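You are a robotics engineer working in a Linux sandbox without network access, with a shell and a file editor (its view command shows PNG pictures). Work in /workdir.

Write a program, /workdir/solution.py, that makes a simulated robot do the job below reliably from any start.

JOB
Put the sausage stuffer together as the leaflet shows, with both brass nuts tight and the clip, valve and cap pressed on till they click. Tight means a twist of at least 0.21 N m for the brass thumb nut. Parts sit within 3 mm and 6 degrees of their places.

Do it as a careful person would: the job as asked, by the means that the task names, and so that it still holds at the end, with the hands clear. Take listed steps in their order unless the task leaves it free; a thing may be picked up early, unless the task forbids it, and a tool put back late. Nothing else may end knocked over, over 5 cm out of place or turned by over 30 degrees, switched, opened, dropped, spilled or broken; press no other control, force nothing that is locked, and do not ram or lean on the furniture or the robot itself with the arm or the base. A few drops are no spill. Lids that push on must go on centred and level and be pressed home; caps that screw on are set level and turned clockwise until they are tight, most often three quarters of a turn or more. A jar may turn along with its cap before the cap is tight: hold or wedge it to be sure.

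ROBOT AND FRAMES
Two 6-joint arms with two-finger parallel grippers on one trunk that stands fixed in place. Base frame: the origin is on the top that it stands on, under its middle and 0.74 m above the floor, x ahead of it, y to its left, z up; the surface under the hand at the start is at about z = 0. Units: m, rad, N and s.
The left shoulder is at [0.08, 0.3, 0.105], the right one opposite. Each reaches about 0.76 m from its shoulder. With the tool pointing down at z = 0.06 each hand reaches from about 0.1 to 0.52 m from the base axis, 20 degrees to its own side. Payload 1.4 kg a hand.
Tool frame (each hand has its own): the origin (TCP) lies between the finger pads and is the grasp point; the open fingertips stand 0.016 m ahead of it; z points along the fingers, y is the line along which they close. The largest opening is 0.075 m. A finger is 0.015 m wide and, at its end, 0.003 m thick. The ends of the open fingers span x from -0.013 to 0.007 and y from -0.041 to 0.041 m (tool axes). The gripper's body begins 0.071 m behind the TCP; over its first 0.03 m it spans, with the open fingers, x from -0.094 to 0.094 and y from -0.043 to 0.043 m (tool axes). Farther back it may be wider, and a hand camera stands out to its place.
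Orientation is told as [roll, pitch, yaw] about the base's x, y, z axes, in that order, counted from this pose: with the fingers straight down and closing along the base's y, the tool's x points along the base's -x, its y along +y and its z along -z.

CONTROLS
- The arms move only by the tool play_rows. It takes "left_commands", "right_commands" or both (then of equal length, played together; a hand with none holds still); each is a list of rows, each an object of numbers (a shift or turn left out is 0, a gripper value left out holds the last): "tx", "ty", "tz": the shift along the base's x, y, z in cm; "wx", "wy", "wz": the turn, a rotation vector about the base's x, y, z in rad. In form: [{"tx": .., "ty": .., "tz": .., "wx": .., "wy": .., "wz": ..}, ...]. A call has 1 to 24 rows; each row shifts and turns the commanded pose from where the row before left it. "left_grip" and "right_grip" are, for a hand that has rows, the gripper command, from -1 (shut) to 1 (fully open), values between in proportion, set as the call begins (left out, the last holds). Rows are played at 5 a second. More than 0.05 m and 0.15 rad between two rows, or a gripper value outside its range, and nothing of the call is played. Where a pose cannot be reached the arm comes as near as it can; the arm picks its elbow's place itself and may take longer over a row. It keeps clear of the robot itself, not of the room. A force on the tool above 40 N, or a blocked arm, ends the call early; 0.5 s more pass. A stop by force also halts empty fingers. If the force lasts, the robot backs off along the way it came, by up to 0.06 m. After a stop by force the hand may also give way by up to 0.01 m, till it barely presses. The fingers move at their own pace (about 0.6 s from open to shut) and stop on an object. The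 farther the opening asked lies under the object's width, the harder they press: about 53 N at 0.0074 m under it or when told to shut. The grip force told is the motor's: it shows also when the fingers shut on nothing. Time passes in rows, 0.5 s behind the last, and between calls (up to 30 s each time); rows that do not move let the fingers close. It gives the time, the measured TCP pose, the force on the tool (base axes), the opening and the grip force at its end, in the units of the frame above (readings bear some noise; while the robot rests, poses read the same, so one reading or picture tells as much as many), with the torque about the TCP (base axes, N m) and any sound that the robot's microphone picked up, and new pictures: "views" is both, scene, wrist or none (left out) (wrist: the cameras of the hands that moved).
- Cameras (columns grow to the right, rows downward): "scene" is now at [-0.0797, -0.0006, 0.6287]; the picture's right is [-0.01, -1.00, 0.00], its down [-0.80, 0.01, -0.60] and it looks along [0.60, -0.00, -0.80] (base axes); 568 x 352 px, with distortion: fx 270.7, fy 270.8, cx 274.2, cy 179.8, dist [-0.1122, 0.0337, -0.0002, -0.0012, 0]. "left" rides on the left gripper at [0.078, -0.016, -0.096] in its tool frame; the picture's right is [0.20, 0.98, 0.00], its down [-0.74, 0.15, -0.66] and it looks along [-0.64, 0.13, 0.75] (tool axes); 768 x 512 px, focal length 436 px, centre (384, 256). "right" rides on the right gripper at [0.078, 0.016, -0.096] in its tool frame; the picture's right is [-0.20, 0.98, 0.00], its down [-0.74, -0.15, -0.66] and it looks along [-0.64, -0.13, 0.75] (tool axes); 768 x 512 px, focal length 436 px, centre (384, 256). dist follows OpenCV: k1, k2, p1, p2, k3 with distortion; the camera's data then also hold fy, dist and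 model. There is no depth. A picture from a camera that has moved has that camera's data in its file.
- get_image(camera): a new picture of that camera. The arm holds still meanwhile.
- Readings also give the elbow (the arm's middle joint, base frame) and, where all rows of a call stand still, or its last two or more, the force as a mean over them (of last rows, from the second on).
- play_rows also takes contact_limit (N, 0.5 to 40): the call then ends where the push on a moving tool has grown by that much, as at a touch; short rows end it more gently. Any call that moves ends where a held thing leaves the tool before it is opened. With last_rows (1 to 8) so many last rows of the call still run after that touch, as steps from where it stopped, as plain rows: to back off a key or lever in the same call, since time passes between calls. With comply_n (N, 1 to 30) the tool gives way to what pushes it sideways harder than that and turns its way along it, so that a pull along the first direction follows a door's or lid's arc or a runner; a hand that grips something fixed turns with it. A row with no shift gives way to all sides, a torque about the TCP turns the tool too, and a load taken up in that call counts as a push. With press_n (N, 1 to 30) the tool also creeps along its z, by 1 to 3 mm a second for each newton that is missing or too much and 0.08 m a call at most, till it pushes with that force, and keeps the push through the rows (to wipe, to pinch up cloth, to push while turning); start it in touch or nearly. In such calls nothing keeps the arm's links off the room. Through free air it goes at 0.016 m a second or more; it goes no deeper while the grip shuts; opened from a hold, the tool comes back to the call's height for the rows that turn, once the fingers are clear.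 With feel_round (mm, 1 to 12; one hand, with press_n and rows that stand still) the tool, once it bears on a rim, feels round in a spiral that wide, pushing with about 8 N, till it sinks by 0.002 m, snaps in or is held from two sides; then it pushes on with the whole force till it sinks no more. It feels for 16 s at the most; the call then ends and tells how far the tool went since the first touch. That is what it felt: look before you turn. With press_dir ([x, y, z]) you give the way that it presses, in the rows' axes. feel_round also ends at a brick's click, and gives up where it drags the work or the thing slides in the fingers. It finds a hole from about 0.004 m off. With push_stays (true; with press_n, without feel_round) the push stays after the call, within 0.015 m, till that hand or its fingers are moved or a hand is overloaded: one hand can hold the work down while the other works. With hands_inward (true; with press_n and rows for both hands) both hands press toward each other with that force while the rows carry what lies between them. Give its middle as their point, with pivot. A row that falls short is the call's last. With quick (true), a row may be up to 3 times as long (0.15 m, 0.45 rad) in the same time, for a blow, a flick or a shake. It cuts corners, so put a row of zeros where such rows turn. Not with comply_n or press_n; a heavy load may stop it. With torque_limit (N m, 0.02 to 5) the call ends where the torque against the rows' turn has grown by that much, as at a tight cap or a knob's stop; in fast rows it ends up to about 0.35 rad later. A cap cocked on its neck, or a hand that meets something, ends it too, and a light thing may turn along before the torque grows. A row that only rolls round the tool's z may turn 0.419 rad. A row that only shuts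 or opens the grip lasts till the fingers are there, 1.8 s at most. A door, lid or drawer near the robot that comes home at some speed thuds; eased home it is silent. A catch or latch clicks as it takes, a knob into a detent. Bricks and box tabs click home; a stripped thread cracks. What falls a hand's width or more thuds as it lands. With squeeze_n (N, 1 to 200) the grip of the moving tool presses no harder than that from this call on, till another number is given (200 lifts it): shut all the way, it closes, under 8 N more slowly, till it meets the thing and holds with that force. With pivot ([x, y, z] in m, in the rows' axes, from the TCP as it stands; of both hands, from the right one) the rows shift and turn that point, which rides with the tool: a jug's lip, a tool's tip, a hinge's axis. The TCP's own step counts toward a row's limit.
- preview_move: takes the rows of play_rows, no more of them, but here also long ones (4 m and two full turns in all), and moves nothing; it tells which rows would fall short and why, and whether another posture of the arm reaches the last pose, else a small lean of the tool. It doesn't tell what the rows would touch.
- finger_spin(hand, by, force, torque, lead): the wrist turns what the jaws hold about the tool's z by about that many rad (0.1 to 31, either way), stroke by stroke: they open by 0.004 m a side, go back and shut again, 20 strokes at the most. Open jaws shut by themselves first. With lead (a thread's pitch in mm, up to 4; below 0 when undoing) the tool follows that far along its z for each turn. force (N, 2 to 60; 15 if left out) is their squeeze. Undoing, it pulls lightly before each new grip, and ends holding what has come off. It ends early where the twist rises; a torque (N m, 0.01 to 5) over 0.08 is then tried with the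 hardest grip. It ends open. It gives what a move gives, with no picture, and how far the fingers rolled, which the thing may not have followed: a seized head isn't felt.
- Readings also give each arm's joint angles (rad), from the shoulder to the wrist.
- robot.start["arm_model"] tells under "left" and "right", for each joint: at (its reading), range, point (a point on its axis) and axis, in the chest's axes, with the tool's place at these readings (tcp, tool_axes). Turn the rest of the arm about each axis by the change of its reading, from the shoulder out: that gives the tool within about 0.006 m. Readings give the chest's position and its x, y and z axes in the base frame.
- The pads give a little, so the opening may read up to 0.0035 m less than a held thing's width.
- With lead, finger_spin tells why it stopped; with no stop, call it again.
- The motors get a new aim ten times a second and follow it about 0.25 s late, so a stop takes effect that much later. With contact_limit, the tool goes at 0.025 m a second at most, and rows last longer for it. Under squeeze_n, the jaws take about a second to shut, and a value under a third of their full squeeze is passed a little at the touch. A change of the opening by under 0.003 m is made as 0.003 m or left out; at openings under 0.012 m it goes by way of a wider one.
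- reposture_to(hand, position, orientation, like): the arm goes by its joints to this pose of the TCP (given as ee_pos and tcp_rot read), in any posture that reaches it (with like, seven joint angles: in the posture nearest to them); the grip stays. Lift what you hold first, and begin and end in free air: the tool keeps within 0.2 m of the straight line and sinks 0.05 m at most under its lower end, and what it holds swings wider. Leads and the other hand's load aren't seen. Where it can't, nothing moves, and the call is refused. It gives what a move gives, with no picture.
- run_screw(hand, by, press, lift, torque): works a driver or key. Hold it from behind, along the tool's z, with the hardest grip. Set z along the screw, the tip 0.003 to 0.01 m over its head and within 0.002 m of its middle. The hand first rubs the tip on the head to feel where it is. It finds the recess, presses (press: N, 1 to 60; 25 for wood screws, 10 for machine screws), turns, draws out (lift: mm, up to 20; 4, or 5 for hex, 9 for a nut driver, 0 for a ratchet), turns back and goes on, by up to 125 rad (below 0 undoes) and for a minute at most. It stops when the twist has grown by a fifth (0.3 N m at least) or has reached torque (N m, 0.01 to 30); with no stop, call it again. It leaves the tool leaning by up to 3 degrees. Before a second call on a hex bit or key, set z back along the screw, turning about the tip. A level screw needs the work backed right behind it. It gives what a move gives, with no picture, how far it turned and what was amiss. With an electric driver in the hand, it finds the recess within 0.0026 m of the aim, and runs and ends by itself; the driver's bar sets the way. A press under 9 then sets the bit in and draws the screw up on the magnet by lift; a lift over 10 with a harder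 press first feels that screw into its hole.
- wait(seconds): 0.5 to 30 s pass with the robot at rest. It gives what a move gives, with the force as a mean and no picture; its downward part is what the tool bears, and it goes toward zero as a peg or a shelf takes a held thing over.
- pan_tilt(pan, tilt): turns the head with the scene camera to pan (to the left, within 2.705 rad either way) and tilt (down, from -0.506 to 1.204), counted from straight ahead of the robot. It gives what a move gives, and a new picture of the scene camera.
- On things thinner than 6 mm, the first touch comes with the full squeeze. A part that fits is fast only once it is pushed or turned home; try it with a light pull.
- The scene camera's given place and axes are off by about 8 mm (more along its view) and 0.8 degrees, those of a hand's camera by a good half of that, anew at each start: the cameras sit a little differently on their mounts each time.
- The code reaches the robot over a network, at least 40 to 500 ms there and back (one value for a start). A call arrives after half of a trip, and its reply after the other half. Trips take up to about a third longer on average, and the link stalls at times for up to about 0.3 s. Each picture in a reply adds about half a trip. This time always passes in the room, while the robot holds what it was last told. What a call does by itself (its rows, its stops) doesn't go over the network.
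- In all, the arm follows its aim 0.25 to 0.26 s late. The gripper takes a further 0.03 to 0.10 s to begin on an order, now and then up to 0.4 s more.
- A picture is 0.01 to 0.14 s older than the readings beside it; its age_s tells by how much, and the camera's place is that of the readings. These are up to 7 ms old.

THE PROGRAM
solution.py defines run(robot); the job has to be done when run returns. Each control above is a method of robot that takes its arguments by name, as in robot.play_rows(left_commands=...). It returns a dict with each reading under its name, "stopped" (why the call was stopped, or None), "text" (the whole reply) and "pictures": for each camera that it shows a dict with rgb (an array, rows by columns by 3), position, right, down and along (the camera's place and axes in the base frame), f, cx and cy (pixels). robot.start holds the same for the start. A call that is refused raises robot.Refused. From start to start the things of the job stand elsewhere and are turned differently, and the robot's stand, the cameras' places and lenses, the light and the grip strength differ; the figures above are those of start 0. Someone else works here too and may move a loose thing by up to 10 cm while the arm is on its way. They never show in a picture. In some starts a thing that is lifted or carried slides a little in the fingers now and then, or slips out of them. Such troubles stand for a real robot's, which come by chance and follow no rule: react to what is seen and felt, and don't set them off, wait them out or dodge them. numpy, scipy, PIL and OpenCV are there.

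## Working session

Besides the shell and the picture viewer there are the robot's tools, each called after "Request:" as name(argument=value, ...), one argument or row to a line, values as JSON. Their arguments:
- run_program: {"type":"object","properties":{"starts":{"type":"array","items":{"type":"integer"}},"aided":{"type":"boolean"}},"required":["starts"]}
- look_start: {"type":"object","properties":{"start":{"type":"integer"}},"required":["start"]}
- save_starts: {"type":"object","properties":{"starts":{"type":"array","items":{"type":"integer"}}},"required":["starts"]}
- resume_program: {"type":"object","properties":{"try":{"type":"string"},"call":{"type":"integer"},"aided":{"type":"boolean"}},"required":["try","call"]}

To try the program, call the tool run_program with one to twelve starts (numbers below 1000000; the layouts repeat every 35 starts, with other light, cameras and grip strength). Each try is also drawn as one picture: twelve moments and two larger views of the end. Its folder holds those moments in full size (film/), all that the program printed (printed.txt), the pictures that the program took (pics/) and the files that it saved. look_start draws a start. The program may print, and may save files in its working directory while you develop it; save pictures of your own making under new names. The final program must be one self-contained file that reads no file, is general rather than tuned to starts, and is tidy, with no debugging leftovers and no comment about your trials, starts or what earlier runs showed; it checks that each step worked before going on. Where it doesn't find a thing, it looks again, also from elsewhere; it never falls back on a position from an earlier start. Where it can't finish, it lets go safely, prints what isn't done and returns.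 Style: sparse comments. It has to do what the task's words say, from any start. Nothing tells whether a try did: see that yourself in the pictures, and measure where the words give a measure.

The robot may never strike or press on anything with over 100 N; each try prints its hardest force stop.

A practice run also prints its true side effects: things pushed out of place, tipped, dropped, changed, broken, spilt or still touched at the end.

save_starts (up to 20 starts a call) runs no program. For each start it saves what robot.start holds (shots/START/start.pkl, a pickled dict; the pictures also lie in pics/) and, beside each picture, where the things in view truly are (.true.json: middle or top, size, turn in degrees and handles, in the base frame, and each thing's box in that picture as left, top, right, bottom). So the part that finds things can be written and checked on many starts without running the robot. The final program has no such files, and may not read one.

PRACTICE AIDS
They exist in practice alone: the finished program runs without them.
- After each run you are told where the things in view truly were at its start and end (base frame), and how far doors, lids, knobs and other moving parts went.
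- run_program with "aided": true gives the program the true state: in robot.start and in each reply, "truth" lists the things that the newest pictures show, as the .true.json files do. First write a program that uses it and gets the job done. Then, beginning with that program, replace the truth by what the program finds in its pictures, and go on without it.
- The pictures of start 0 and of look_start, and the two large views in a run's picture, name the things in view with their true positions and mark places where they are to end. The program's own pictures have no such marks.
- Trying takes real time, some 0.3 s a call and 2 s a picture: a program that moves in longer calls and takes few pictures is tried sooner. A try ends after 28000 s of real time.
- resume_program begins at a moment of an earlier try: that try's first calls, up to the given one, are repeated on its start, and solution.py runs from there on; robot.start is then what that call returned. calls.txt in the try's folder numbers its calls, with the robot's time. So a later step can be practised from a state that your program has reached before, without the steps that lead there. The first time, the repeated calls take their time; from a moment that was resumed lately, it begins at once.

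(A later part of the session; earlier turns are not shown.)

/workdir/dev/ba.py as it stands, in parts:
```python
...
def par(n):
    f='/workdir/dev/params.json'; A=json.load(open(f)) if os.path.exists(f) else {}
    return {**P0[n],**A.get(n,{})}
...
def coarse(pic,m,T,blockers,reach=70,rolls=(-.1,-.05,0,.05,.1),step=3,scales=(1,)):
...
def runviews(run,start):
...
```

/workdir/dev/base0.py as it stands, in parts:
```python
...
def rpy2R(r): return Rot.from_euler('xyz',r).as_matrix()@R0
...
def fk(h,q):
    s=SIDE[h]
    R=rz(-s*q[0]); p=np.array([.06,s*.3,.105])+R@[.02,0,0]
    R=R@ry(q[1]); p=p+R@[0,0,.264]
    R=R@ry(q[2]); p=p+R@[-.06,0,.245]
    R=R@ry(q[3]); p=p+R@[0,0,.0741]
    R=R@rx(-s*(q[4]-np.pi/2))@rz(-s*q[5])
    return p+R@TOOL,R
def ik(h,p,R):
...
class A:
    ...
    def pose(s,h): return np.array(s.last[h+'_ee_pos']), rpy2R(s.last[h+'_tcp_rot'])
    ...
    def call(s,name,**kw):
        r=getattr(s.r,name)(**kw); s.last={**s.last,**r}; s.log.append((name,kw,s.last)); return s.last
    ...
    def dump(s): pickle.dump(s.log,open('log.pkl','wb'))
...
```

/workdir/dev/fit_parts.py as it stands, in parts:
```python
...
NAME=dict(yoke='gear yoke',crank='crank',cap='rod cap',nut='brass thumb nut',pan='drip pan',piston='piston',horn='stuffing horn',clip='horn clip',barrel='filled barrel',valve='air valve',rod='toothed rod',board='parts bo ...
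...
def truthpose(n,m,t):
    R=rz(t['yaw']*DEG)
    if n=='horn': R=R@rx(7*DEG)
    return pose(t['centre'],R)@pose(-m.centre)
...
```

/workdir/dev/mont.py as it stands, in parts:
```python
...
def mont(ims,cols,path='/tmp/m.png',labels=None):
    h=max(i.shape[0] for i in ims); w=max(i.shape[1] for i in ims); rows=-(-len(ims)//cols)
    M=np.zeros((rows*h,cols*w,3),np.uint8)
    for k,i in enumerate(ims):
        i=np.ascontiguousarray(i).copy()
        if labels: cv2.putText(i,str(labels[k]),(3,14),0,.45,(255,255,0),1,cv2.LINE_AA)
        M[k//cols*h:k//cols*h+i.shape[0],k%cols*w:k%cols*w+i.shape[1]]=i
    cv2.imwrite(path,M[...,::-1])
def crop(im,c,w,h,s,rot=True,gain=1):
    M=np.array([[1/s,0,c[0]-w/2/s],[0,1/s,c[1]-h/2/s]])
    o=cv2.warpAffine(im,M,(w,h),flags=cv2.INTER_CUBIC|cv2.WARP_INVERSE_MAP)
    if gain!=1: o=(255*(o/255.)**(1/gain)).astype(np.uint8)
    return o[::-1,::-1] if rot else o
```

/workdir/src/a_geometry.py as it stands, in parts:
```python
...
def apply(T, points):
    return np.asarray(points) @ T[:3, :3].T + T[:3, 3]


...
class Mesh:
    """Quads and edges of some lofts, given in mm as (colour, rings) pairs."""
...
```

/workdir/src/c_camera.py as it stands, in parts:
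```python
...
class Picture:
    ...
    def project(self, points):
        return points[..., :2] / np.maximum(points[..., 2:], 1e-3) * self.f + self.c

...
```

View /workdir/start0/pics/000_scene.png

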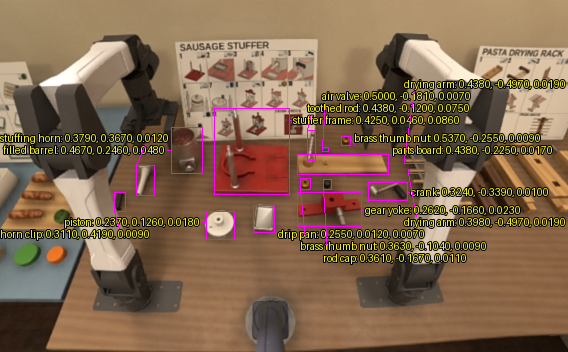

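```bash
cd /workdir; cat dev/eng.py dev/ba.py dev/fit_kin.py dev/tab.py; ls runs runs/006_start9 pics; cat shots/0/pics/000_scene.true.json | head -c 1500
```

```text
import sys,os,pickle,json,glob,time
os.environ.setdefault('OMP_NUM_THREADS','1')
for f in('src/a_geometry.py','src/c_camera.py','dev/shapes_p.py'): exec(compile(open('/workdir/'+f).read(),f,'exec'))
sys.path.insert(0,'/workdir/dev')
from mont import *
def draw(pic,items,blockers=(),s=2,box=None,rot180=True,gain=1.3,size=None):
    E=[Edges(pic,m,T,[b for b in list(items)+list(blockers) if b[0] is not m],spacing=6/s) for m,T in items]
    px=np.concatenate([e.pixels for e in E])
    if box is None:
        if not len(px): return np.zeros((10,10,3),np.uint8)
        lo,hi=px.min(0)-15,px.max(0)+15
    else: lo,hi=np.array(box[:2]),np.array(box[2:])
    c=(lo+hi)/2
    if size: w,h=size; s=min(w/(hi-lo)[0],h/(hi-lo)[1],5)
    else: w,h=((hi-lo)*s).astype(int)
    im=crop(pic.rgb,c,w,h,s,rot=False,gain=gain).copy()
    for u in (px-c)*s+[w/2,h/2]: cv2.circle(im,tuple((u*16).astype(int)),10,(0,255,0),-1,cv2.LINE_AA,4)
    return im[::-1,::-1] if rot180 else im
exec(open('/workdir/dev/eng.py').read())
import base0
def mount(h): return pose(base0.CAMP[h],base0.camR(h))
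def jac(e,pic,T):
    p=apply(T,e.points); g=e.gradient(pic,p); go=g@T[:3,:3]
    return p,go,np.c_[go,np.cross(e.points,go)]
def ba(fn,P,free,views,sched=((8,4),(6,3),(4,2),(3,1.2),(3,.8),(3,.7)),psig=3.,say=True,only=None):
    # views: dict(pic,T,blockers,kw,sig(6),T0)
    P=dict(P); Pi=dict(P); n=len(free)
    for v in views: v.setdefault('T0',v['T'].copy())
    for reach,sc in sched:
        cache={}
        def meshes(kw):
            key=str(kw)
            if key not in cache:
                m=Mesh(fn(P,**kw)); cache[key]=(m,[(Mesh(fn({**P,k:P[k]+.02},**kw)).ends-m.ends)/.02 for k in free])
            return cache[key]
        for v in views:
            m,D=meshes(v.get('kw',{})); e=v['e']=Edges(v['pic'],m,v['T'],v.get('blockers',[]),spacing=3); v['m']=m
            if len(e.t)<5: v['e']=None; continue
            if only: e.weight=e.weight*only(e,m)
            e.search(v['pic'],reach); t=e.t[:,None]
            v['D']=np.array([d[e.index,0]*(1-t)+d[e.index,1]*t for d in D]).reshape(n,len(t),3)
        for it in range(4):
            H=np.eye(n)/psig**2; b=np.array([Pi[k]-P[k] for k in free])/psig**2; S=[]
            G={}
            for v in views:
                e=v['e']
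                if e is None: continue
                p,go,J=jac(e,v['pic'],v['T']); r,w=e.residuals(v['pic'],p,sc); w=w*e.weight
                Jp=np.einsum('knj,nj->nk',v['D'],go); v['q']=(w.sum()/max(e.weight.sum(),1e-9)); w=w*v.get('w',1)
                key=v.get('group',id(v))
                if key not in G:
                    d0=inv(v['T'])@v['T0']; d0=np.r_[d0[:3,3],rotvec(d0[:3,:3])]; L=np.diag(1/np.array(v.get('sig',[.03]*3+[.15]*3))**2)
                    G[key]=[[],L,L@d0,np.zeros((6,n))]
                g=G[key]; g[0].append(v); g[1]=g[1]+J.T@(J*w[:,None]); g[2]=g[2]+J.T@(w*r); g[3]=g[3]+J.T@(Jp*w[:,None])
                H+=Jp.T@(Jp*w[:,None]); b+=Jp.T@(w*r)
            for vs,A,g,C in G.values():
                A=np.linalg.inv(A); H-=C.T@A@C; b-=C.T@A@g; S.append((vs,A,g,C))
            dp=np.linalg.solve(H,b) if n else np.zeros(0)
            for k,d in zip(free,dp): P[k]+=d
            for vs,A,g,C in S:
              for v in vs:
                v['T']=v['T']@nudge(A@(g-C@dp)); v['cov']=A; v['e'].points=v['e'].points+np.einsum('knj,k->nj',v['D'],dp)
    if say:
        sd=np.sqrt(np.diag(np.linalg.inv(H))) if n else []
        print(' '.join(f'{k}={P[k]:.2f}'+(f'(±{s:.1f})' if s>.15 else '') for k,s in zip(free,sd)))
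        print('q',' '.join('%d'%(100*v.get('q',0)) for v in views))
    return P
def store(n,P):
    f='/workdir/dev/params.json'; A=json.load(open(f)) if os.path.exists(f) else {}
    A[n]={k:round(float(v),3) for k,v in P.items()}; json.dump(A,open(f,'w'))
def par(n):
    f='/workdir/dev/params.json'; A=json.load(open(f)) if os.path.exists(f) else {}
    return {**P0[n],**A.get(n,{})}
def steps(pic):
    gx,gy=(cv2.Sobel(pic.tones,-1,*d,ksize=3)/8 for d in((1,0),(0,1))); out=[]
    for a in np.arange(8)*np.pi/8:
        s=gx*np.float32(np.cos(a))+gy*np.float32(np.sin(a)); t=gy*np.float32(np.cos(a))-gx*np.float32(np.sin(a))
        g=np.maximum((s*s).sum(2)-2*(t*t).sum(2),0); out.append(g/(g+3*.025**2))
    return out
def coarse(pic,m,T,blockers,reach=70,rolls=(-.1,-.05,0,.05,.1),step=3,scales=(1,)):
    if not hasattr(pic,'maps'): pic.maps=np.array([np.pad(cv2.GaussianBlur(cv2.dilate(g,np.ones((3,3))),(0,0),1.5),150) for g in steps(pic)])
    e=Edges(pic,m,T,blockers,spacing=8)
    if len(e.t)<5: return T,0
    k=np.random.default_rng(0).choice(len(e.t),300,p=e.weight/e.weight.sum())
    c=e.pixels[k].mean(0); best=(-1,)
    for a in rolls:
      for sc in scales:
        u=np.round((e.pixels[k]-c)@rz(a)[:2,:2].T*sc+c).astype(int)+150; b=np.round((np.arctan2(e.normal[k,1],e.normal[k,0])+a)/np.pi*8).astype(int)%8
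        u=np.clip(u,reach,np.array(pic.maps.shape[:0:-1])-reach-1)
        S=sum(pic.maps[bb,y-reach:y+reach+1:step,x-reach:x+reach+1:step] for bb,(x,y) in zip(b,u))/300
        i,j=np.unravel_index(S.argmax(),S.shape)
        if S.max()>best[0]: best=(S.max(),a,np.array([j,i])*step-reach,sc)
    d0=unit(pic.rays(c)); T=T.copy(); cc=apply(T,e.points[k].mean(0)); T[:3,3]+=cc*(1/best[3]-1)
    return pose(R=rot(swing(d0,unit(pic.rays(c+best[2]))))@rot(d0*best[1]))@T,best[0]
def fit_mount(pic,h,w=75.):
    P=par('fingers'); m=Mesh(fingers(P,w)); T0=inv(mount(h)); best=(0,)
    for dz in np.arange(-.012,.0121,.002):
        T1=shifted(T0,[0,0,dz]); T,s=coarse(pic,m,T1,[],reach=44,rolls=(0,),step=2)
        if s>best[0]: best=(s,pose(T[:3,3],T1[:3,:3]))
    v=dict(pic=pic,T=best[1],T0=T0,sig=[.004]*3+[.006]*3,kw=dict(w=w))
    ba(fingers,P,[],[v],sched=((10,6),(6,3),(4,2),(3,1),(3,.7)),only=lambda e,m:e.contour&(e.points[:,2]>-.045),say=False)
    return inv(v['T']),v['q']
def handmesh(w): return Mesh(fingers(par('fingers'),w)+[('k',box(-70,10,-62,62,-75,-52))])
def runviews(run,start):
    s=pickle.load(open(f'/workdir/shots/{start}/start.pkl','rb'))
    M={h:fit_mount(Picture(s['pictures'][h]),h)[0] for h in('left','right')}; out=[]; hm=handmesh(75)
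    for k,(n,kw,r) in enumerate(pickle.load(open(f'/workdir/runs/{run}/log.pkl','rb'))):
        if n=='get_image' or kw.get('views')=='wrist':
            h=kw.get('camera') or ('left' if 'left_commands' in kw else 'right')
            pic=Picture(r['pictures'][h]); tool=pic.told@inv(mount(h))
            out.append(dict(k=k+1,run=run,pic=pic,h=h,tool=tool,M=M[h],cam=tool@M[h],blockers=[(hm,inv(M[h]))],truth=r.get('truth')))
    return out
exec(open('dev/ba.py').read())
from scipy.optimize import least_squares
G=pickle.load(open('/tmp/fr.pkl','rb'))
def d6(A,B): return np.r_[A[:3,3]-B[:3,3],rotvec(A[:3,:3]@B[:3,:3].T)]
np.set_printoptions(linewidth=200,suppress=True,precision=2)
def chain(h,q):
    s=base0.SIDE[h]; P=[];A=[]
    R=rz(-s*q[0]); p=np.array([.06,s*.3,.105]); P.append(p);A.append(-s*EZ); p=p+R@[.02,0,0]
    for k,l in((1,[0,0,.264]),(2,[-.06,0,.245]),(3,[0,0,.0741])):
        P.append(p);A.append(R[:,1]); R=R@ry(q[k]); p=p+R@l
    P.append(p);A.append(-s*R[:,0]); R=R@rx(-s*(q[4]-np.pi/2)); P.append(p);A.append(-s*R[:,2]); R=R@rz(-s*q[5])
    return np.array(P),np.array(A),R
def tau(h,q):
    P,A,R=chain(h,q); ms=[(1,(P[1]+P[2])/2,1.47),(2,(P[2]+P[3])/2,.98),(3,(P[3]+P[4])/2,.47),(4,P[4],.4),(5,P[4]+R@[0,0,.07],.6)]
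    return np.array([sum(m*9.81*np.cross(c-P[j],-EZ)@A[j] for k,c,m in ms if k>=j) for j in range(6)])
logs={}
for g in G:
    g['q6']=base0.ik(g['h'],g['tool'][:3,3],g['tool'][:3,:3]); g['tau']=tau(g['h'],g['q6'])
    L=logs.setdefault(g['run'],None) or logs.__setitem__(g['run'],[np.array([r['left_joint angles'],r['right_joint angles']])[:,[0,1,3,4,5,6]] for n,k,r in pickle.load(open(f"runs/{g['run']}/log.pkl",'rb'))]) or logs[g['run']]
    g['dir']=np.tanh((L[g['k']-1]-L[g['k']-3])[int(g['h']=='right')]/.02)
sc=np.array([1e3]*3+[1/DEG]*3)
for name,use in(('offsets',[]),('+sag',['sag']),('+sag+dir',['sag','dir']),('+sag+sgn',['sag','sgn']),('all',['sag','sgn','dir'])):
  print('==',name)
  for run in sorted({g['run'] for g in G}):
   for h in('left','right'):
    S=[g for g in G if g['run']==run and g['h']==h]
    def res(x,raw=False):
        W=S[0]['W']@nudge([x[0],x[1],0,0,0,x[2]]); out=[]
        for g in S:
            dq=x[3:9]+('sag' in use)*x[15:21]*g['tau']+('dir' in use)*x[21:27]*g['dir']+('sgn' in use)*x[27:33]*np.tanh(g['tau']/.05)
            out.append(d6(W@inv(g['T']),pose(*base0.fk(h,g['q6']+dq))@g['M']@nudge(x[9:15])))
        out=np.array(out)
        return out if raw else np.r_[(out/([.0005]*3+[.002]*3)).ravel(),x[:3]/[.002,.002,.005],x[3:9]/.04,x[9:15]/.006,x[15:]/.01]
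    x=least_squares(res,np.zeros(33),loss='soft_l1').x; r=res(x,True)
    print(run[-2:],h[0],'res',np.median(abs(r),0)*1.48*sc,*([] if name not in('+sag','all') else ['fr',x[:3]*sc[1:4],'dq',x[3:9]/DEG,'mount',x[9:12]*1e3,'\n        sag',x[15:21]/DEG,'dir',x[21:27]/DEG,'sgn',x[27:]/DEG]))
import json,glob,os,collections
T={}
for i in range(35):
    if not os.path.exists(f'shots/{i}'): continue
    d={}
    for f in glob.glob(f'shots/{i}/pics/*.true.json'):
        for t in json.load(open(f))['things']:
            d[(t['name'],tuple(t['centre']))]=t
    T[i]=list(d.values())
names=['stuffer frame','parts board','filled barrel','drip pan','stuffing horn','horn clip','piston','air valve','gear yoke','crank','rod cap','brass thumb nut']
if __name__=='__main__':
  for n in names:
    print(n, set(tuple(t['size']) for i in T for t in T[i] if t['name']==n))
    print('  '+' | '.join(f"{i}:{int(t['centre'][0]*1000)},{int(t['centre'][1]*1000)},{int(t['centre'][2]*1000)},{int(t['yaw'])}"+(f",t{t['tilt']}" if t['tilt'] else '') for i in T for t in T[i] if t['name']==n))
  print(collections.Counter(t['name'] for i in T for t in T[i]))
pics:

runs:
003_start0
004_start0
005_start0
006_start9
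007_start12
007_start27
008_start27
009_start12

runs/006_start9:
calls.txt
film
film.png
idx.pkl
log.pkl
pics
printed.txt
solution.py
{"time_s": 0.0, "things": [{"name": "stuffer frame", "centre": [0.425, 0.046, 0.086], "size": [0.18, 0.21, 0.171], "yaw": -2.0, "tilt": 0, "foot_top_z": [0.0, 0.171], "box": [214, 108, 289, 194]}, {"name": "drip pan", "centre": [0.255, 0.012, 0.007], "size": [0.072, 0.05, 0.014], "yaw": -5.0, "tilt": 0, "foot_top_z": [0.0, 0.014], "box": [253, 205, 274, 232]}, {"name": "filled barrel", "centre": [0.467, 0.246, 0.048], "size": [0.079, 0.092, 0.095], "yaw": -77.0, "tilt": 0, "foot_top_z": [0.0, 0.095], "box": [171, 127, 202, 173]}, {"name": "stuffing horn", "centre": [0.379, 0.367, 0.012], "size": [0.034, 0.086, 0.034], "yaw": -93.0, "tilt": 7, "foot_top_z": [-0.01, 0.034], "box": [136, 165, 154, 195]}, {"name": "piston", "centre": [0.237, 0.126, 0.018], "size": [0.072, 0.072, 0.036], "yaw": 121.0, "tilt": 0, "foot_top_z": [0.0, 0.036], "box": [206, 211, 234, 239]}, {"name": "gear yoke", "centre": [0.262, -0.166, 0.023], "size": [0.172, 0.09, 0.045], "yaw": -84.0, "tilt": 0, "foot_top_z": [0.0, 0.045], "box": [297, 192, 361, 226]}, {"name": "toothed rod", "centre": [0.438, -0.12, 0.075], "size": [0.012, 0.012, 0.129], "yaw": -90.0, "tilt": 0, "foot_top_z": [0.01, 0.139], "box": [307, 130, 315, 160]}, {"name": "crank", "centre": [0.324, -0.339, 0.01], "size": [0.091, 0.065, 0.021], "yaw": -69.0, "tilt": 0, "foot_top_z": [0.0, 0.021], "box": [368, 182, 407, 200]}, {"name": "horn clip", "centre": [0.311, 0.419, 0.009], "size": [0.052, 0.015, 0.018], "yaw": -173.0, "tilt": 0, "foot
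```

```bash
cd /workdir; cat dev/mont.py; python3 -c "
import pickle
for r in ('005_start0','006_start9'):
    print(r,pickle.load(open(f'runs/{r}/idx.pkl','rb')))
"; ls runs/006_start9/pics; ls /tmp/*.png | head -80; cat dev/fit_parts.py
```

```text
import cv2,numpy as np
def mont(ims,cols,path='/tmp/m.png',labels=None):
    h=max(i.shape[0] for i in ims); w=max(i.shape[1] for i in ims); rows=-(-len(ims)//cols)
    M=np.zeros((rows*h,cols*w,3),np.uint8)
    for k,i in enumerate(ims):
        i=np.ascontiguousarray(i).copy()
        if labels: cv2.putText(i,str(labels[k]),(3,14),0,.45,(255,255,0),1,cv2.LINE_AA)
        M[k//cols*h:k//cols*h+i.shape[0],k%cols*w:k%cols*w+i.shape[1]]=i
    cv2.imwrite(path,M[...,::-1])
def crop(im,c,w,h,s,rot=True,gain=1):
    M=np.array([[1/s,0,c[0]-w/2/s],[0,1/s,c[1]-h/2/s]])
    o=cv2.warpAffine(im,M,(w,h),flags=cv2.INTER_CUBIC|cv2.WARP_INVERSE_MAP)
    if gain!=1: o=(255*(o/255.)**(1/gain)).astype(np.uint8)
    return o[::-1,::-1] if rot else o
005_start0 [('gear yoke', 4, 'right', 0.16, -0.3, 0), ('gear yoke', 5, 'right', 0.16, 0.1, 1.3), ('gear yoke', 6, 'right', 0.16, 0.1, -1.3), ('gear yoke', 7, 'right', 0.15, 0.5, 0), ('gear yoke', 8, 'right', 0.15, 0.6, 0.9), ('gear yoke', 9, 'right', 0.15, 0.6, -0.9), ('crank', 12, 'right', 0.17, -0.3, 0), ('crank', 13, 'right', 0.16, 0.1, 1.3), ('crank', 14, 'right', 0.16, 0.1, -1.3), ('crank', 15, 'right', 0.16, 0.5, 0), ('crank', 16, 'right', 0.16, 0.6, 0.9), ('crank', 17, 'right', 0.16, 0.6, -0.9), ('rod cap', 20, 'right', 0.16, 0.1, 1.3), ('rod cap', 21, 'right', 0.16, 0.1, -1.3), ('rod cap', 22, 'right', 0.16, 0.5, 0), ('rod cap', 23, 'right', 0.16, 0.6, 0.9), ('rod cap', 24, 'right', 0.16, 0.6, -0.9), ('brass thumb nut', 27, 'right', 0.16, 0.1, -1.3), ('brass thumb nut', 28, 'right', 0.16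, 0.5, 0), ('brass thumb nut', 29, 'right', 0.16, 0.6, 0.9), ('brass thumb nut', 30, 'right', 0.16, 0.6, -0.9), ('toothed rod', 33, 'right', 0.22, 0.5, 0), ('drip pan', 37, 'left', 0.17, 0.1, 1.3), ('drip pan', 38, 'left', 0.17, 0.1, -1.3), ('drip pan', 39, 'left', 0.17, 0.5, 0), ('drip pan', 40, 'left', 0.17, 0.6, 0.9), ('drip pan', 41, 'left', 0.17, 0.6, -0.9), ('piston', 44, 'left', 0.16, -0.3, 0), ('piston', 45, 'left', 0.16, 0.1, 1.3), ('piston', 46, 'left', 0.16, 0.1, -1.3), ('piston', 47, 'left', 0.15, 0.5, 0), ('piston', 48, 'left', 0.15, 0.6, 0.9), ('piston', 49, 'left', 0.15, 0.6, -0.9), ('stuffing horn', 52, 'left', 0.16, 0.1, 1.3), ('stuffing horn', 53, 'left', 0.16, 0.1, -1.3), ('stuffing horn', 54, 'left', 0.16, 0.5, 0), ('stuffing horn', 55, 'left', 0.16, 0.6, 0.9), ('stuffing horn', 56, 'left', 0.16, 0.6, -0.9), ('horn clip', 59, 'left', 0.17, -0.3, 0), ('horn clip', 60, 'left', 0.17, 0.1, 1.3), ('horn clip', 61, 'left', 0.17, 0.1, -1.3), ('horn clip', 62, 'left', 0.17, 0.5, 0), ('horn clip', 63, 'left', 0.17, 0.6, 0.9), ('horn clip', 64, 'left', 0.17, 0.6, -0.9), ('filled barrel', 67, 'left', 0.19, 0.1, 1.3), ('filled barrel', 68, 'left', 0.19, 0.1, -1.3), ('filled barrel', 69, 'left', 0.19, 0.5, 0), ('filled barrel', 70, 'left', 0.2, 0.6, 0.9), ('filled barrel', 71, 'left', 0.2, 0.6, -0.9)]
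006_start9 [('leaf', 4, 'right'), ('leaf', 5, 'right'), ('leaf', 6, 'right'), ('leaf', 7, 'right'), ('valve', 11, 'right', 0.16, 0.1, 1.3), ('valve', 12, 'right', 0.16, 0.1, -1.3), ('valve', 13, 'right', 0.17, 0.5, 0), ('valve', 14, 'right', 0.17, 0.6, 0.9), ('valve', 15, 'right', 0.17, 0.6, -0.9), ('rod', 18, 'right', 0.21, 0.5, 0), ('rod', 19, 'right', 0.19, 0.3, 0), ('frame', 22, 'right', 0.24, 0.7, 0), ('frame', 23, 'right', 0.24, 0.7, -0.6), ('barrel', 28, 'left', 0.21, 0.1, 0), ('barrel', 29, 'left', 0.21, 0.3, 0), ('barrel', 30, 'left', 0.22, 0.5, 0), ('barrel', 31, 'left', 0.22, 0.4, 0.7), ('barrel', 32, 'left', 0.22, 0.4, -0.7), ('barrel', 33, 'left', 0.21, 0.1, 1.4), ('barrel', 34, 'left', 0.21, 0.1, -1.4)]
000_left.json
000_left.png
000_right.json
000_right.png
000_scene.json
000_scene.png
005_right.json
005_right.png
006_right.json
006_right.png
007_right.json
007_right.png
008_right.json
008_right.png
013_right.json
013_right.png
015_right.json
015_right.png
016_right.json
016_right.png
018_right.json
018_right.png
019_right.json
019_right.png
023_right.json
023_right.png
025_right.json
025_right.png
028_right.json
028_right.png
030_right.json
030_right.png
036_left.json
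036_left.png
038_left.json
038_left.png
039_left.json
039_left.png
040_left.json
040_left.png
041_left.json
041_left.png
043_left.json
043_left.png
044_left.json
044_left.png
/tmp/lf0.png
/tmp/lf1.png
/tmp/lf2.png
/tmp/lf3.png
/tmp/lf4.png
/tmp/m.png
/tmp/m2.png
/tmp/m3.png
/tmp/m4.png
exec(open('dev/ba.py').read())
NAME=dict(yoke='gear yoke',crank='crank',cap='rod cap',nut='brass thumb nut',pan='drip pan',piston='piston',horn='stuffing horn',clip='horn clip',barrel='filled barrel',valve='air valve',rod='toothed rod',board='parts board')
FIX=dict(yoke=['px'],crank=['hx'],cap=['r'],nut=['h','r'],pan=['l','ch','ci'],piston=['r'],horn=['l'],clip=['x1'],barrel=['r','h'],valve=['r'],rod=['hr'],board=['h'])
import tab
def truthpose(n,m,t):
    R=rz(t['yaw']*DEG)
    if n=='horn': R=R@rx(7*DEG)
    return pose(t['centre'],R)@pose(-m.centre)
if __name__=='__main__':
  R={0:runviews('005_start0',0),9:runviews('006_start9',9)}
  I={0:pickle.load(open('runs/005_start0/idx.pkl','rb')),9:pickle.load(open('runs/006_start9/idx.pkl','rb'))}
  ims=[]
  for n in sys.argv[1:]:
    fn=globals()[n]; P=par(n); m=Mesh(fn(P)); V=[]
    for st in R:
        ks=[i[1] for i in I[st] if i[0] in(NAME[n],n) or (n=='board' and i[0] in('rod','toothed rod'))]
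        t=[t for t in tab.T[st] if t['name']==NAME[n]]; t=max(t,key=lambda t:t['centre'][0])
        for v in R[st]:
            if v['k'] not in ks: continue
            best=(0,)
            Ws=[truthpose(n,m,t)]
            if n=='valve': Ws=[pose(t['centre'],rz(t['yaw']*DEG+a)@rx(np.pi/2))@pose(-m.centre) for a in np.arange(4)*np.pi/2]
            for W in Ws:
                T,s=coarse(v['pic'],m,inv(v['cam'])@W,v['blockers'],reach=50,rolls=(-.05,0,.05),scales=(.95,1,1.05),step=2)
                if s>best[0]: best=(s,T)
            del v['pic'].maps
            V.append({**v,'T':best[1],'sig':[.01]*3+[.03]*3})
    ba(fn,P,[],V,sched=((12,6),(8,4),(6,3)),say=False); print(n)
    P=ba(fn,P,[k for k in P if k not in FIX[n]],V,sched=((10,5),(8,4),(6,3),(6,2),(4,1.5),(3,1.2),(3,.8),(3,.7)),psig=1.)
    store(n,P); V.sort(key=lambda v:-v['q'])
    ims+=[draw(v['pic'],[(v['m'],v['T'])],v['blockers'],size=(450,340)) for v in (V[0],V[len(V)//2])]
  mont(ims,4)
```

```bash
cd /workdir; python3 - <<'E'
import cv2
for i in range(5): print(i,cv2.imread(f'/tmp/lf{i}.png').shape)
E
```

```text
0 (1050, 1600, 3)
1 (1050, 1600, 3)
2 (1050, 1600, 3)
3 (1050, 1600, 3)
4 (1050, 1600, 3)
```

View /tmp/lf0.png

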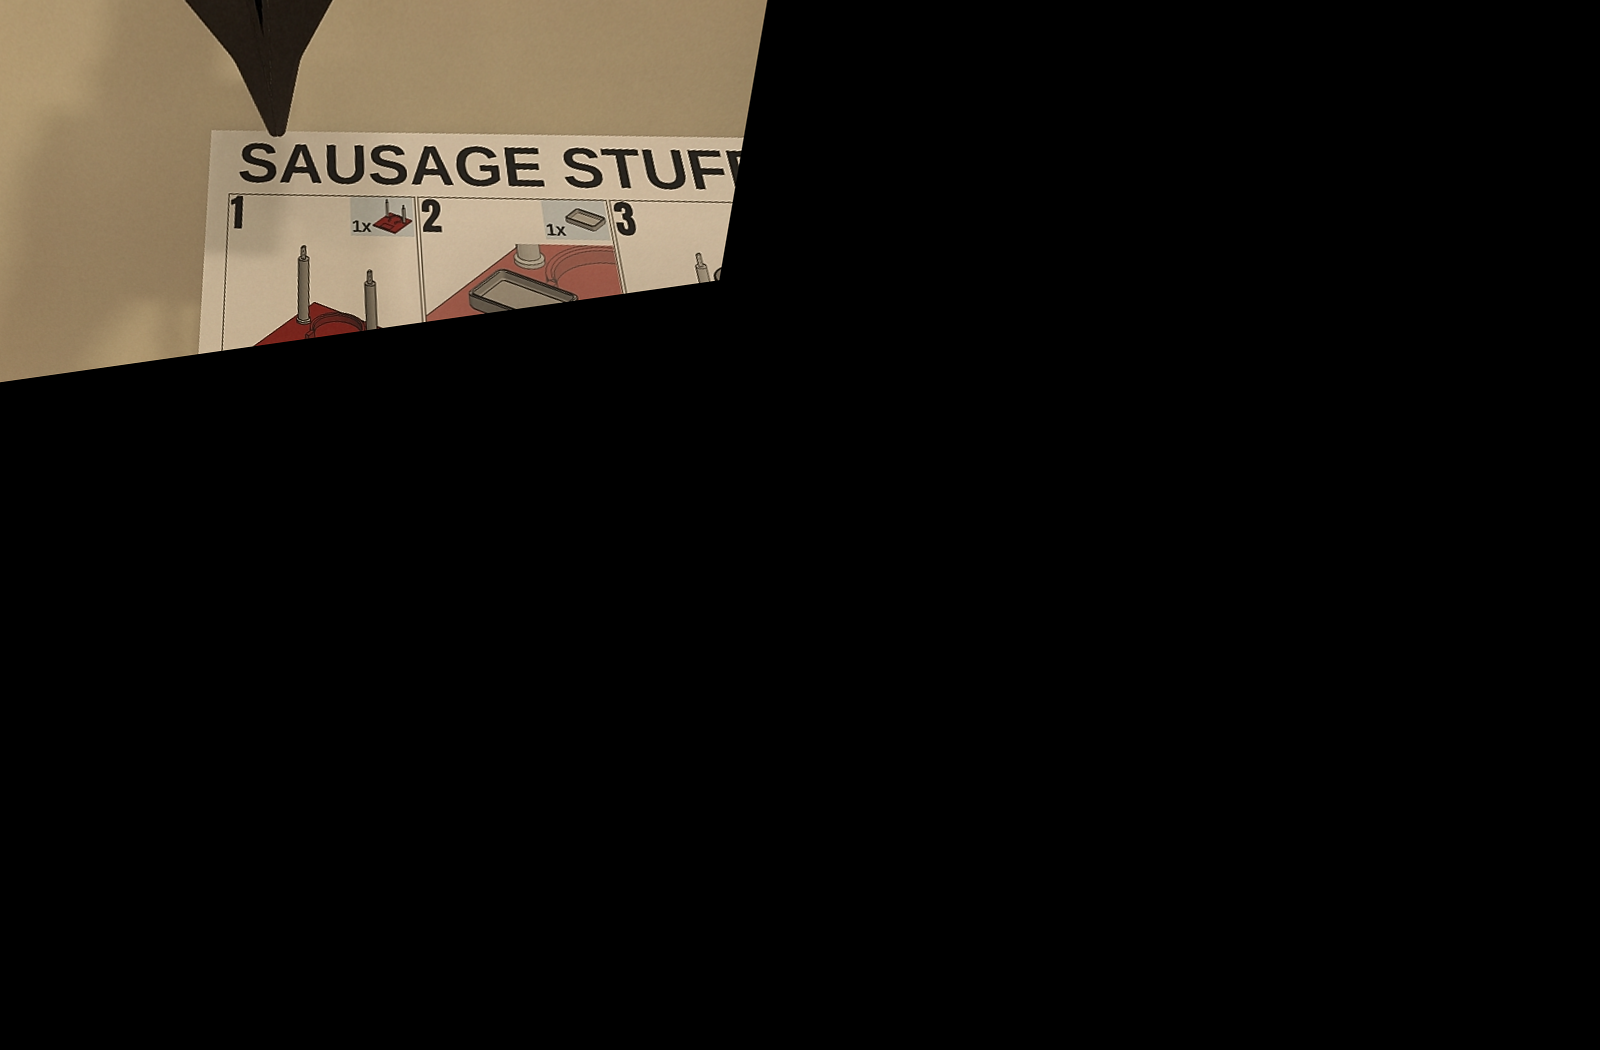

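```bash
cd /workdir; python3 - <<'E'
import cv2,sys
sys.path.insert(0,'dev')
from mont import *
ims=[cv2.imread(f'runs/006_start9/pics/00{k}_right.png')[::-1,::-1,::-1] for k in (5,6,7,8)]
mont(ims,2)
E
```

```text
(no output)
```

View /tmp/m.png

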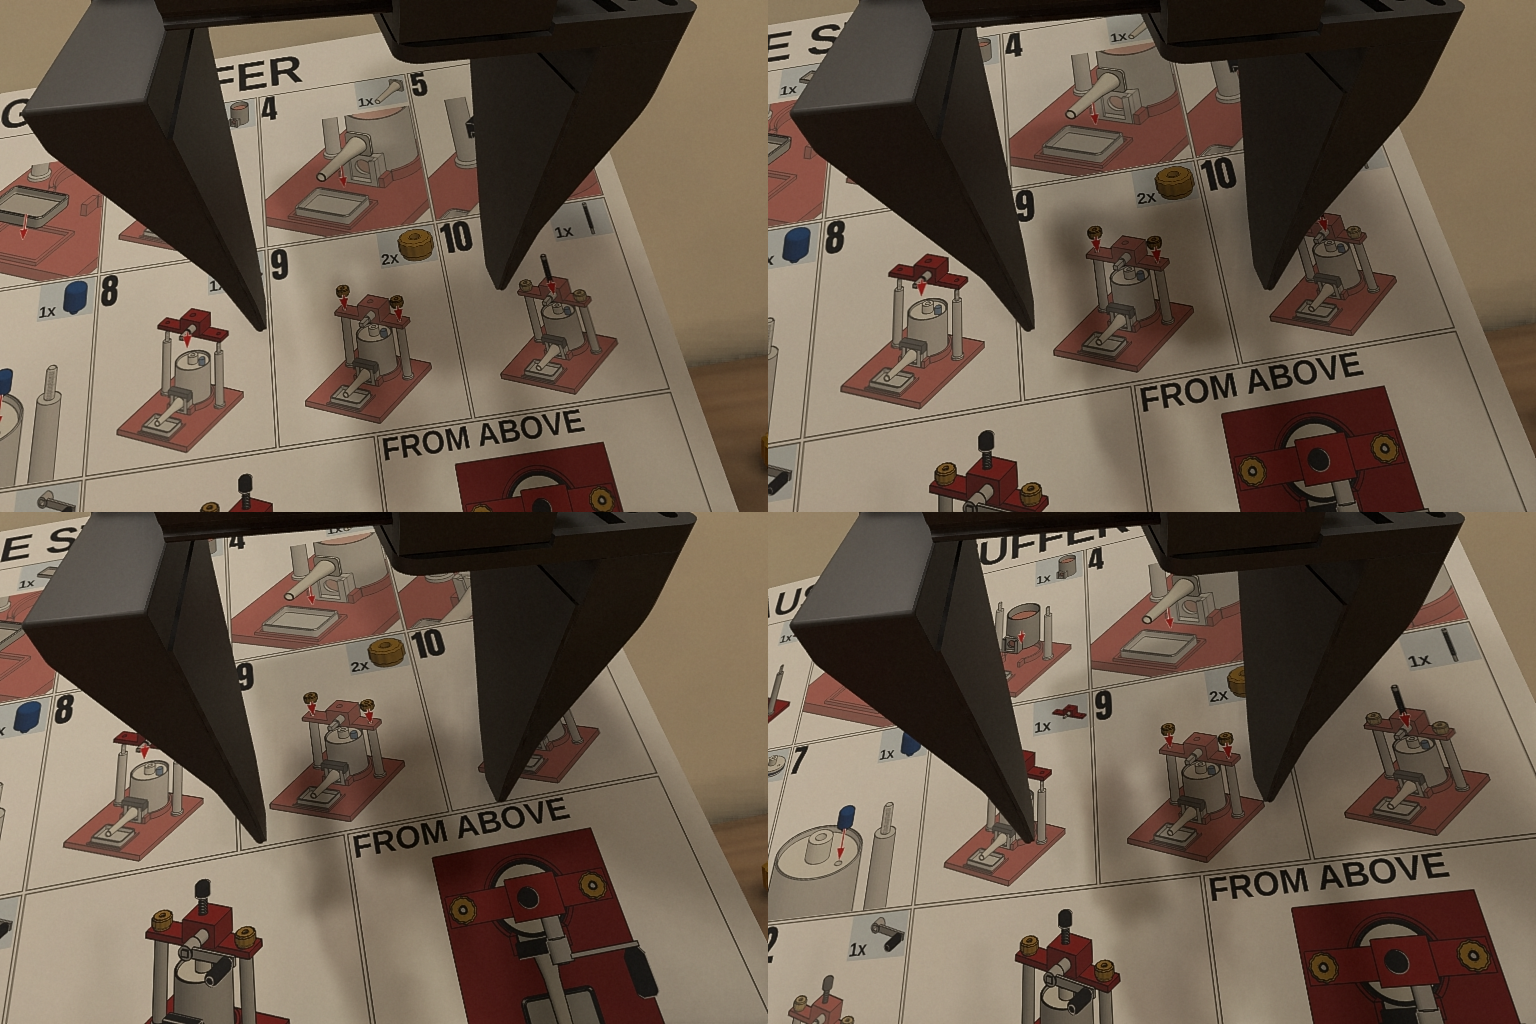

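```bash
cd /workdir; cat > /tmp/v1.py <<'E'
exec(open('dev/fit_parts.py').read().split("if __name__")[0])
R={0:runviews('005_start0',0),9:runviews('006_start9',9)}
I={0:pickle.load(open('runs/005_start0/idx.pkl','rb')),9:pickle.load(open('runs/006_start9/idx.pkl','rb'))}
ims=[];lab=[]
for st,n,ks,s,off in((9,'barrel',(28,29,30,31,32,33,34),3.5,(0,-.05,-.025)),(0,'barrel',(69,70,71),3.5,(0,-.05,-.025)),(9,'rod',(18,19),1.3,(0,0,-.02))):
    t=[t for t in tab.T[st] if t['name']==NAME[n]][0]
    for v in R[st]:
        if v['k'] in ks:
            m=Mesh(globals()[n](par(n)))
            T,sc=coarse(v['pic'],m,inv(v['cam'])@truthpose(n,m,t),v['blockers'],reach=50,rolls=(-.05,0,.05),scales=(.95,1,1.05),step=2); del v['pic'].maps
            c=v['pic'].project(apply(T,m.centre+off))
            ims.append(crop(v['pic'].rgb,c,400,400,s,gain=1.5)); lab.append((st,v['k']))
mont(ims,4,labels=lab)
E
python3 /tmp/v1.py
```

```text
(no output)
```

View /tmp/m.png

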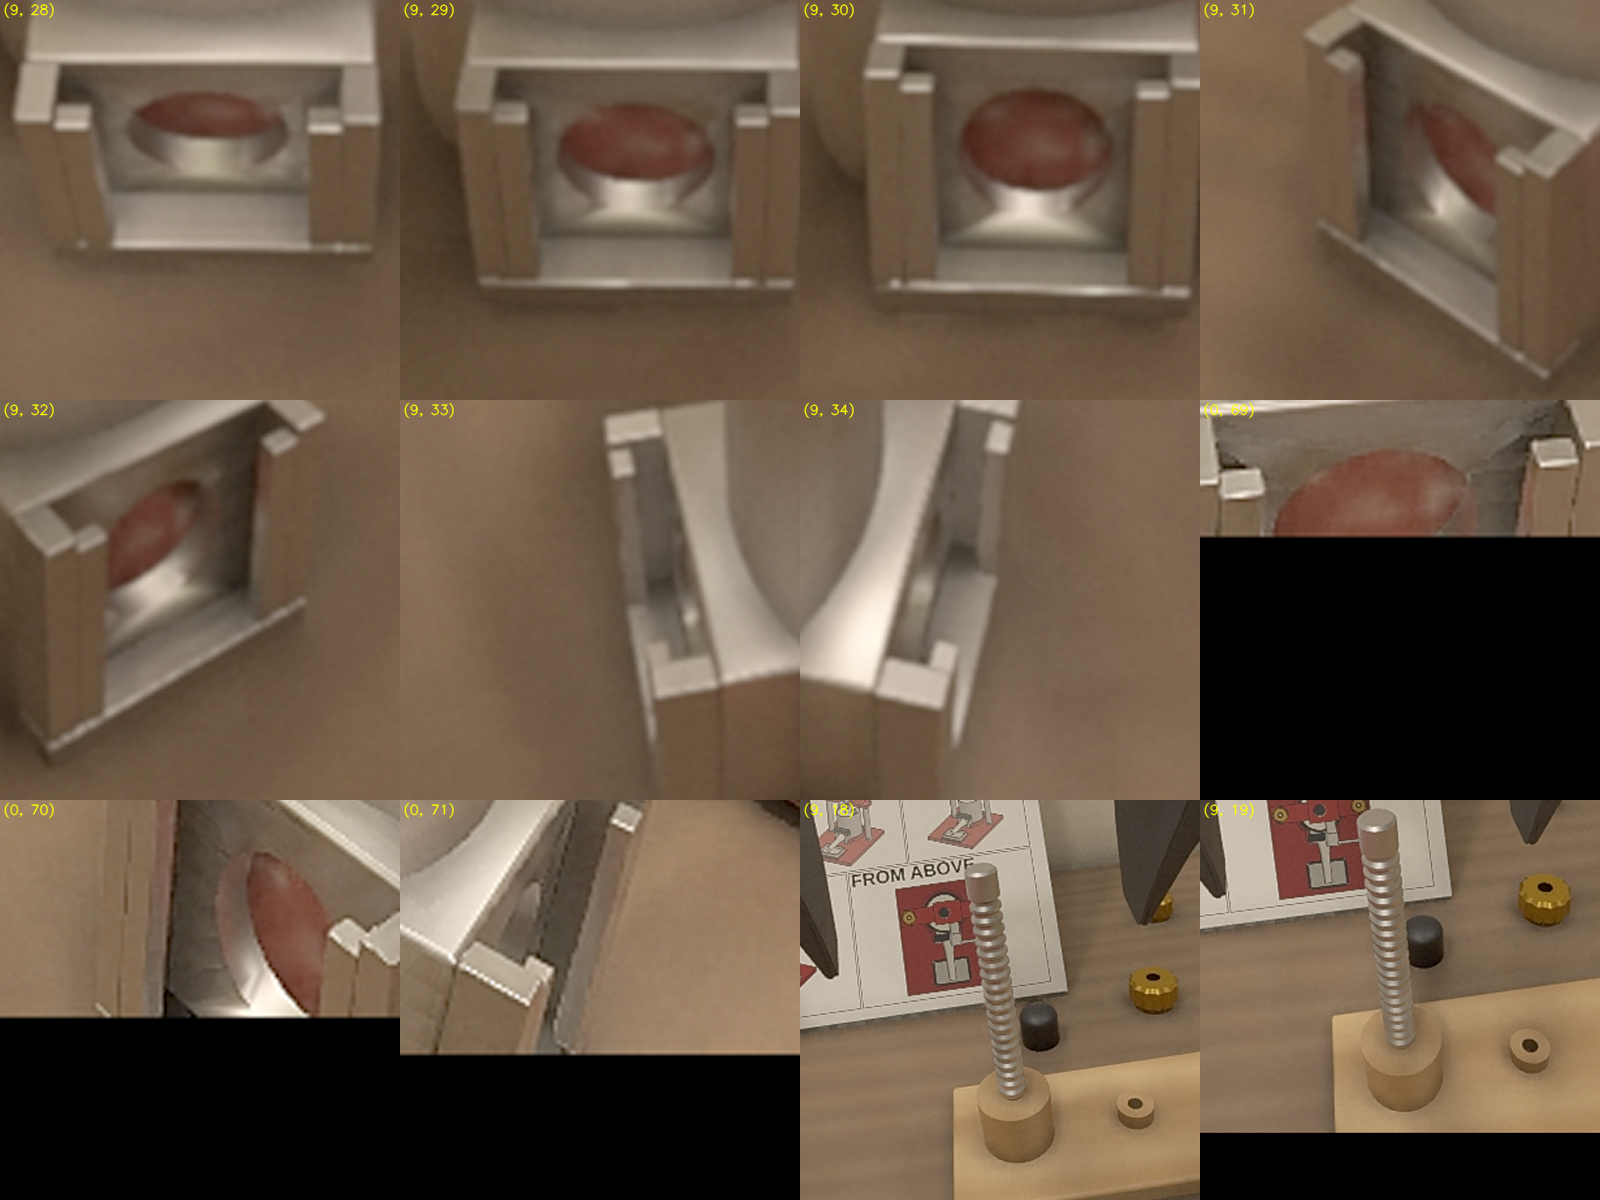

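```bash
cd /workdir; sed -n '78,200p' solution.py; python3 - <<'E'
import pickle,sys,numpy as np
sys.path.insert(0,'dev')
from base0 import *
np.set_printoptions(linewidth=220,suppress=True,precision=1)
L=pickle.load(open('runs/009_start12/log.pkl','rb'))
print(len(L)); print({k:(v if k not in('pictures','text') else 0) for k,v in L[5][2].items()})
print(L[5][2]['text'])
E
```

```text
np.set_printoptions(linewidth=200,suppress=True,precision=2)
def run(robot):
    a=A(robot); h='right'; rng=np.random.default_rng(1); f=open('out.txt','w')
    def P(*x): print(*x,file=f)
    def err(p,R):
        q,Rq=a.pose(h); return (p-q),Rot.from_matrix(R@Rq.T).as_rotvec()
    def row(d,w=(0,0,0)): return dict(tx=d[0]*100,ty=d[1]*100,tz=d[2]*100,wx=w[0],wy=w[1],wz=w[2])
    for i in range(6):
        p=np.array([.3,-.3,.15])+rng.uniform(-1,1,3)*[.06,.08,.03]; R=rpy2R([rng.uniform(-.2,.2),-rng.uniform(.2,.5),rng.uniform(-1,1)])
        a.go(h,p,R,say=False); s=''
        for k in range(6):
            d,w=err(p,R); s+=f' {np.linalg.norm(d)*1000:.1f}/{np.degrees(np.linalg.norm(w)):.2f}'
            a.call('play_rows',right_commands=[row(d,w)] if i%2 else [row(d/2,w/2)]*2+[row([0,0,0])])
        P('settle',s)
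    def show(n,r): P(n,np.array(r['right_ee_pos'])*1000,np.degrees(r['right_tcp_rot']),r['right_ft_force'],r['right_ft_torque'],r['time_s'],r['stopped'])
    a.go(h,[.3,-.25,.12],rpy2R([0,0,0]),grip=-1,say=False)
    a.go(h,[.17,-.1,.1],rpy2R([0,0,.8]),say=False)
    a.go(h,[.17,-.1,.04],rpy2R([0,0,.8]),say=False); show('above',a.last)
    for lim in(2,5):
        show(f'touch{lim}',a.call('play_rows',right_commands=[row([0,0,-.002])]*20,contact_limit=lim))
        show('wait',a.call('wait',seconds=.5))
        for k in range(3): show('push2',a.call('play_rows',right_commands=[row([0,0,-.002])]+[row([0,0,0])]*2))
        show('up',a.call('play_rows',right_commands=[row([0,0,.005])]*4))
    r=a.call('play_rows',right_commands=[row([0,0,0])]*15,press_n=8); show('press8',r); P([l for l in r['text'].split('\n') if not l.startswith(('left_','right_','chest','head','truth'))])
    show('wait',a.call('wait',seconds=.5))
    r=a.call('play_rows',right_commands=[row([0,0,0])]*10,press_n=6,feel_round=3); show('feel',r); P([l for l in r['text'].split('\n') if not l.startswith(('left_','right_','chest','head','truth'))])
    show('up',a.call('play_rows',right_commands=[row([0,0,.01])]*4))
    a.go(h,[.27,-.07,.05],rpy2R([0,0,.8]),say=False);a.go(h,[.27,-.07,.022],rpy2R([0,0,.8]),say=False)
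    for k in range(10): show('shove',a.call('play_rows',right_commands=[row([0,.0025,0])]*2+[row([0,0,0])]*2))
    a.go(h,[.27,-.08,.1],rpy2R([0,0,.8]),say=False)
    f.close()Traceback (most recent call last):
  File "<stdin>", line 5, in <module>
FileNotFoundError: [Errno 2] No such file or directory: 'runs/009_start12/log.pkl'
```

```bash
cd /workdir; cat runs/009_start12/out.txt | cut -c1-170 | head -30; cat dev/base0.py > solution.py; cat >> solution.py <<'E'
def run(robot):
    a=A(robot); h='right'; rng=np.random.default_rng(1); out=[]
    qc=ik(h,*a.pose(h))
    def to(q,n=1,tag='',still=0,**kw):
        nonlocal qc
        rows=a.rows([fk(h,qc+(q-qc)*t) for t in np.linspace(0,1,n+1)])+[{'tx':0}]*still
        r=a.call('play_rows',right_commands=rows,**kw); qc=q.copy(); out.append((tag,qc,ik(h,*a.pose(h)),r['right_ft_force'],r['right_ft_torque'],r['stopped'],r['time_s']))
    for i in range(3):
        q=ik(h,np.array([[.3,-.3,.15],[.35,-.25,.25],[.25,-.2,.12]][i]),rpy2R([0,-[.3,.6,.1][i],.3]))
        to(q,12,'go',1,right_grip=-1); to(q,1,'still')
        for s in (1,-1):
            for k in range(10): to(qc+s*.002,1,'ramp')
        for k in range(14): to(q+rng.normal(size=6)*.008,1,'rand')
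    to(ik(h,[.17,-.1,.1],rpy2R([0,0,.8])),12,'go'); to(ik(h,[.17,-.1,.03],rpy2R([0,0,.8])),6,'go')
    for z in list(np.arange(.026,.007,-.002))+list(np.arange(.01,.031,.002)): to(ik(h,[.17,-.1,z],rpy2R([0,0,.8])),1,'press',2)
    to(ik(h,[.17,-.1,.1],rpy2R([0,0,.8])),6,'go')
    pickle.dump(out,open('q.pkl','wb')); print(a.last['text']); print(list(a.last))
E
```

```text
settle  4.4/1.10 1.5/0.23 0.9/0.32 1.2/0.40 1.2/0.45 2.2/0.32
settle  6.6/1.74 1.2/0.41 1.4/0.61 2.2/0.65 2.2/0.63 2.0/0.61
settle  1.2/0.59 1.4/0.59 1.4/0.46 2.1/0.31 1.0/0.22 0.6/0.35
settle  3.7/0.90 0.8/0.29 0.8/0.41 0.8/0.23 0.9/0.23 0.9/0.38
settle  3.4/0.82 2.5/0.79 1.3/0.16 0.2/0.35 0.9/0.46 2.3/0.30
settle  4.2/1.34 0.6/0.20 1.0/0.18 0.3/0.33 0.5/0.43 0.4/0.32
above [169.2 -99.6  42. ] [ 0.   -0.11 45.49] [0.4, -1.3, 2.2] [-0.05, 0.06, -0.02] 58.3 None
touch2 [169.6 -99.6  17.5] [ 0.11 -0.11 45.38] [-1.9, -2.7, 0.2] [0.04, -0.03, -0.02] 61.9 stopped in row 14 (right hand): the force on the tool changed by as much as was
wait [169.9 -99.3  17.7] [ 0.   -0.11 45.38] [-2.0, -2.4, -1.1] [0.01, 0.03, 0.01] 63.1 None
push2 [169.9 -99.3  17.2] [ 0.    0.   45.38] [-1.8, -3.2, 4.2] [0.02, -0.03, 0.03] 64.4 None
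push2 [169.6 -99.3  16.8] [ 0.    0.11 45.38] [-0.3, -0.4, 12.5] [-0.03, -0.02, 0.01] 65.7 None
push2 [169.6 -99.4  16.6] [ 0.    0.11 45.38] [0.8, 2.6, 16.0] [-0.08, -0.02, 0.05] 67.0 None
up [171.4 -96.8  29.4] [ 0.11 -0.52 45.49] [0.2, 0.2, -2.2] [0.05, 0.02, 0.01] 68.5 None
touch5 [169.7 -99.6  17.2] [ 0.11 -0.17 45.38] [-0.9, -2.1, 0.4] [0.04, -0.02, 0.02] 71.3 stopped in row 10 (right hand): the force on the tool changed by as much as was 
wait [169.4 -99.1  17.3] [ 0.   -0.29 45.49] [-1.1, -3.5, -0.5] [0.02, 0.07, 0.01] 72.5 None
push2 [169.7 -99.3  17. ] [ 0.   -0.29 45.49] [1.1, 1.5, 4.9] [-0.06, 0.08, -0.02] 73.8 None
push2 [169.4 -99.3  16.8] [ 0.   -0.23 45.49] [-0.5, -1.5, 12.5] [0.04, -0.02, -0.04] 75.1 None
push2 [169.2 -99.4  16.6] [ 0.   -0.11 45.49] [0.9, 1.0, 17.3] [-0.1, 0.02, 0.01] 76.4 None
up [170.8 -97.   29.4] [ 0.11 -0.57 45.61] [0.2, -0.5, -2.7] [0.06, 0.01, 0.0] 78.0 None
press8 [169.3 -99.4  17.1] [ 0.   -0.11 45.49] [-0.5, 0.8, 6.8] [-0.02, -0.01, 0.01] 81.7 None
['time_s: 81.7', "right joints allow a turn about the tool's z of: [1.92, -2.443]"]
wait [169.3 -99.4  17.1] [ 0.   -0.11 45.49] [0.4, 0.7, 6.5] [-0.05, 0.05, -0.01] 82.9 None
feel [ 170.8 -100.2   16.9] [ 0.97  0.23 44.81] [0.0, 4.1, 9.7] [-0.1, 0.05, 0.03] 99.9 None
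['time_s: 99.9', "right joints allow a turn about the tool's z of: [1.92, -2.443]", 'the right tool went since the first touch: [0.0002, -0.0001, 0.0]']
up [175.7 -99.5  51.6] [ 0.11 -0.8  44.92] [0.1, 0.1, -3.3] [0.09, 0.05, -0.03] 101.4 None
shove [268.6 -68.7  23.6] [-0.23  0.69 46.41] [-3.5, -4.0, -0.2] [-0.01, -0.02, 0.0] 105.5 None
shove [269.2 -62.3  23.6] [-0.23  0.46 46.87] [-2.8, -4.0, -0.9] [0.01, -0.01, 0.06] 107.0 None
shove [269.3 -57.3  23. ] [-0.17  0.17 46.81] [-3.2, -4.2, -0.8] [0.02, -0.02, 0.07] 108.5 None
shove [269.9 -52.2  22.7] [-0.11  0.11 46.81] [-2.6, -4.2, 0.3] [0.02, -0.06, 0.05] 110.1 None
shove [270.  -46.9  22.8] [-0.11  0.23 46.93] [-2.9, -4.7, -0.6] [0.03, -0.02, 0.04] 111.6 None
```

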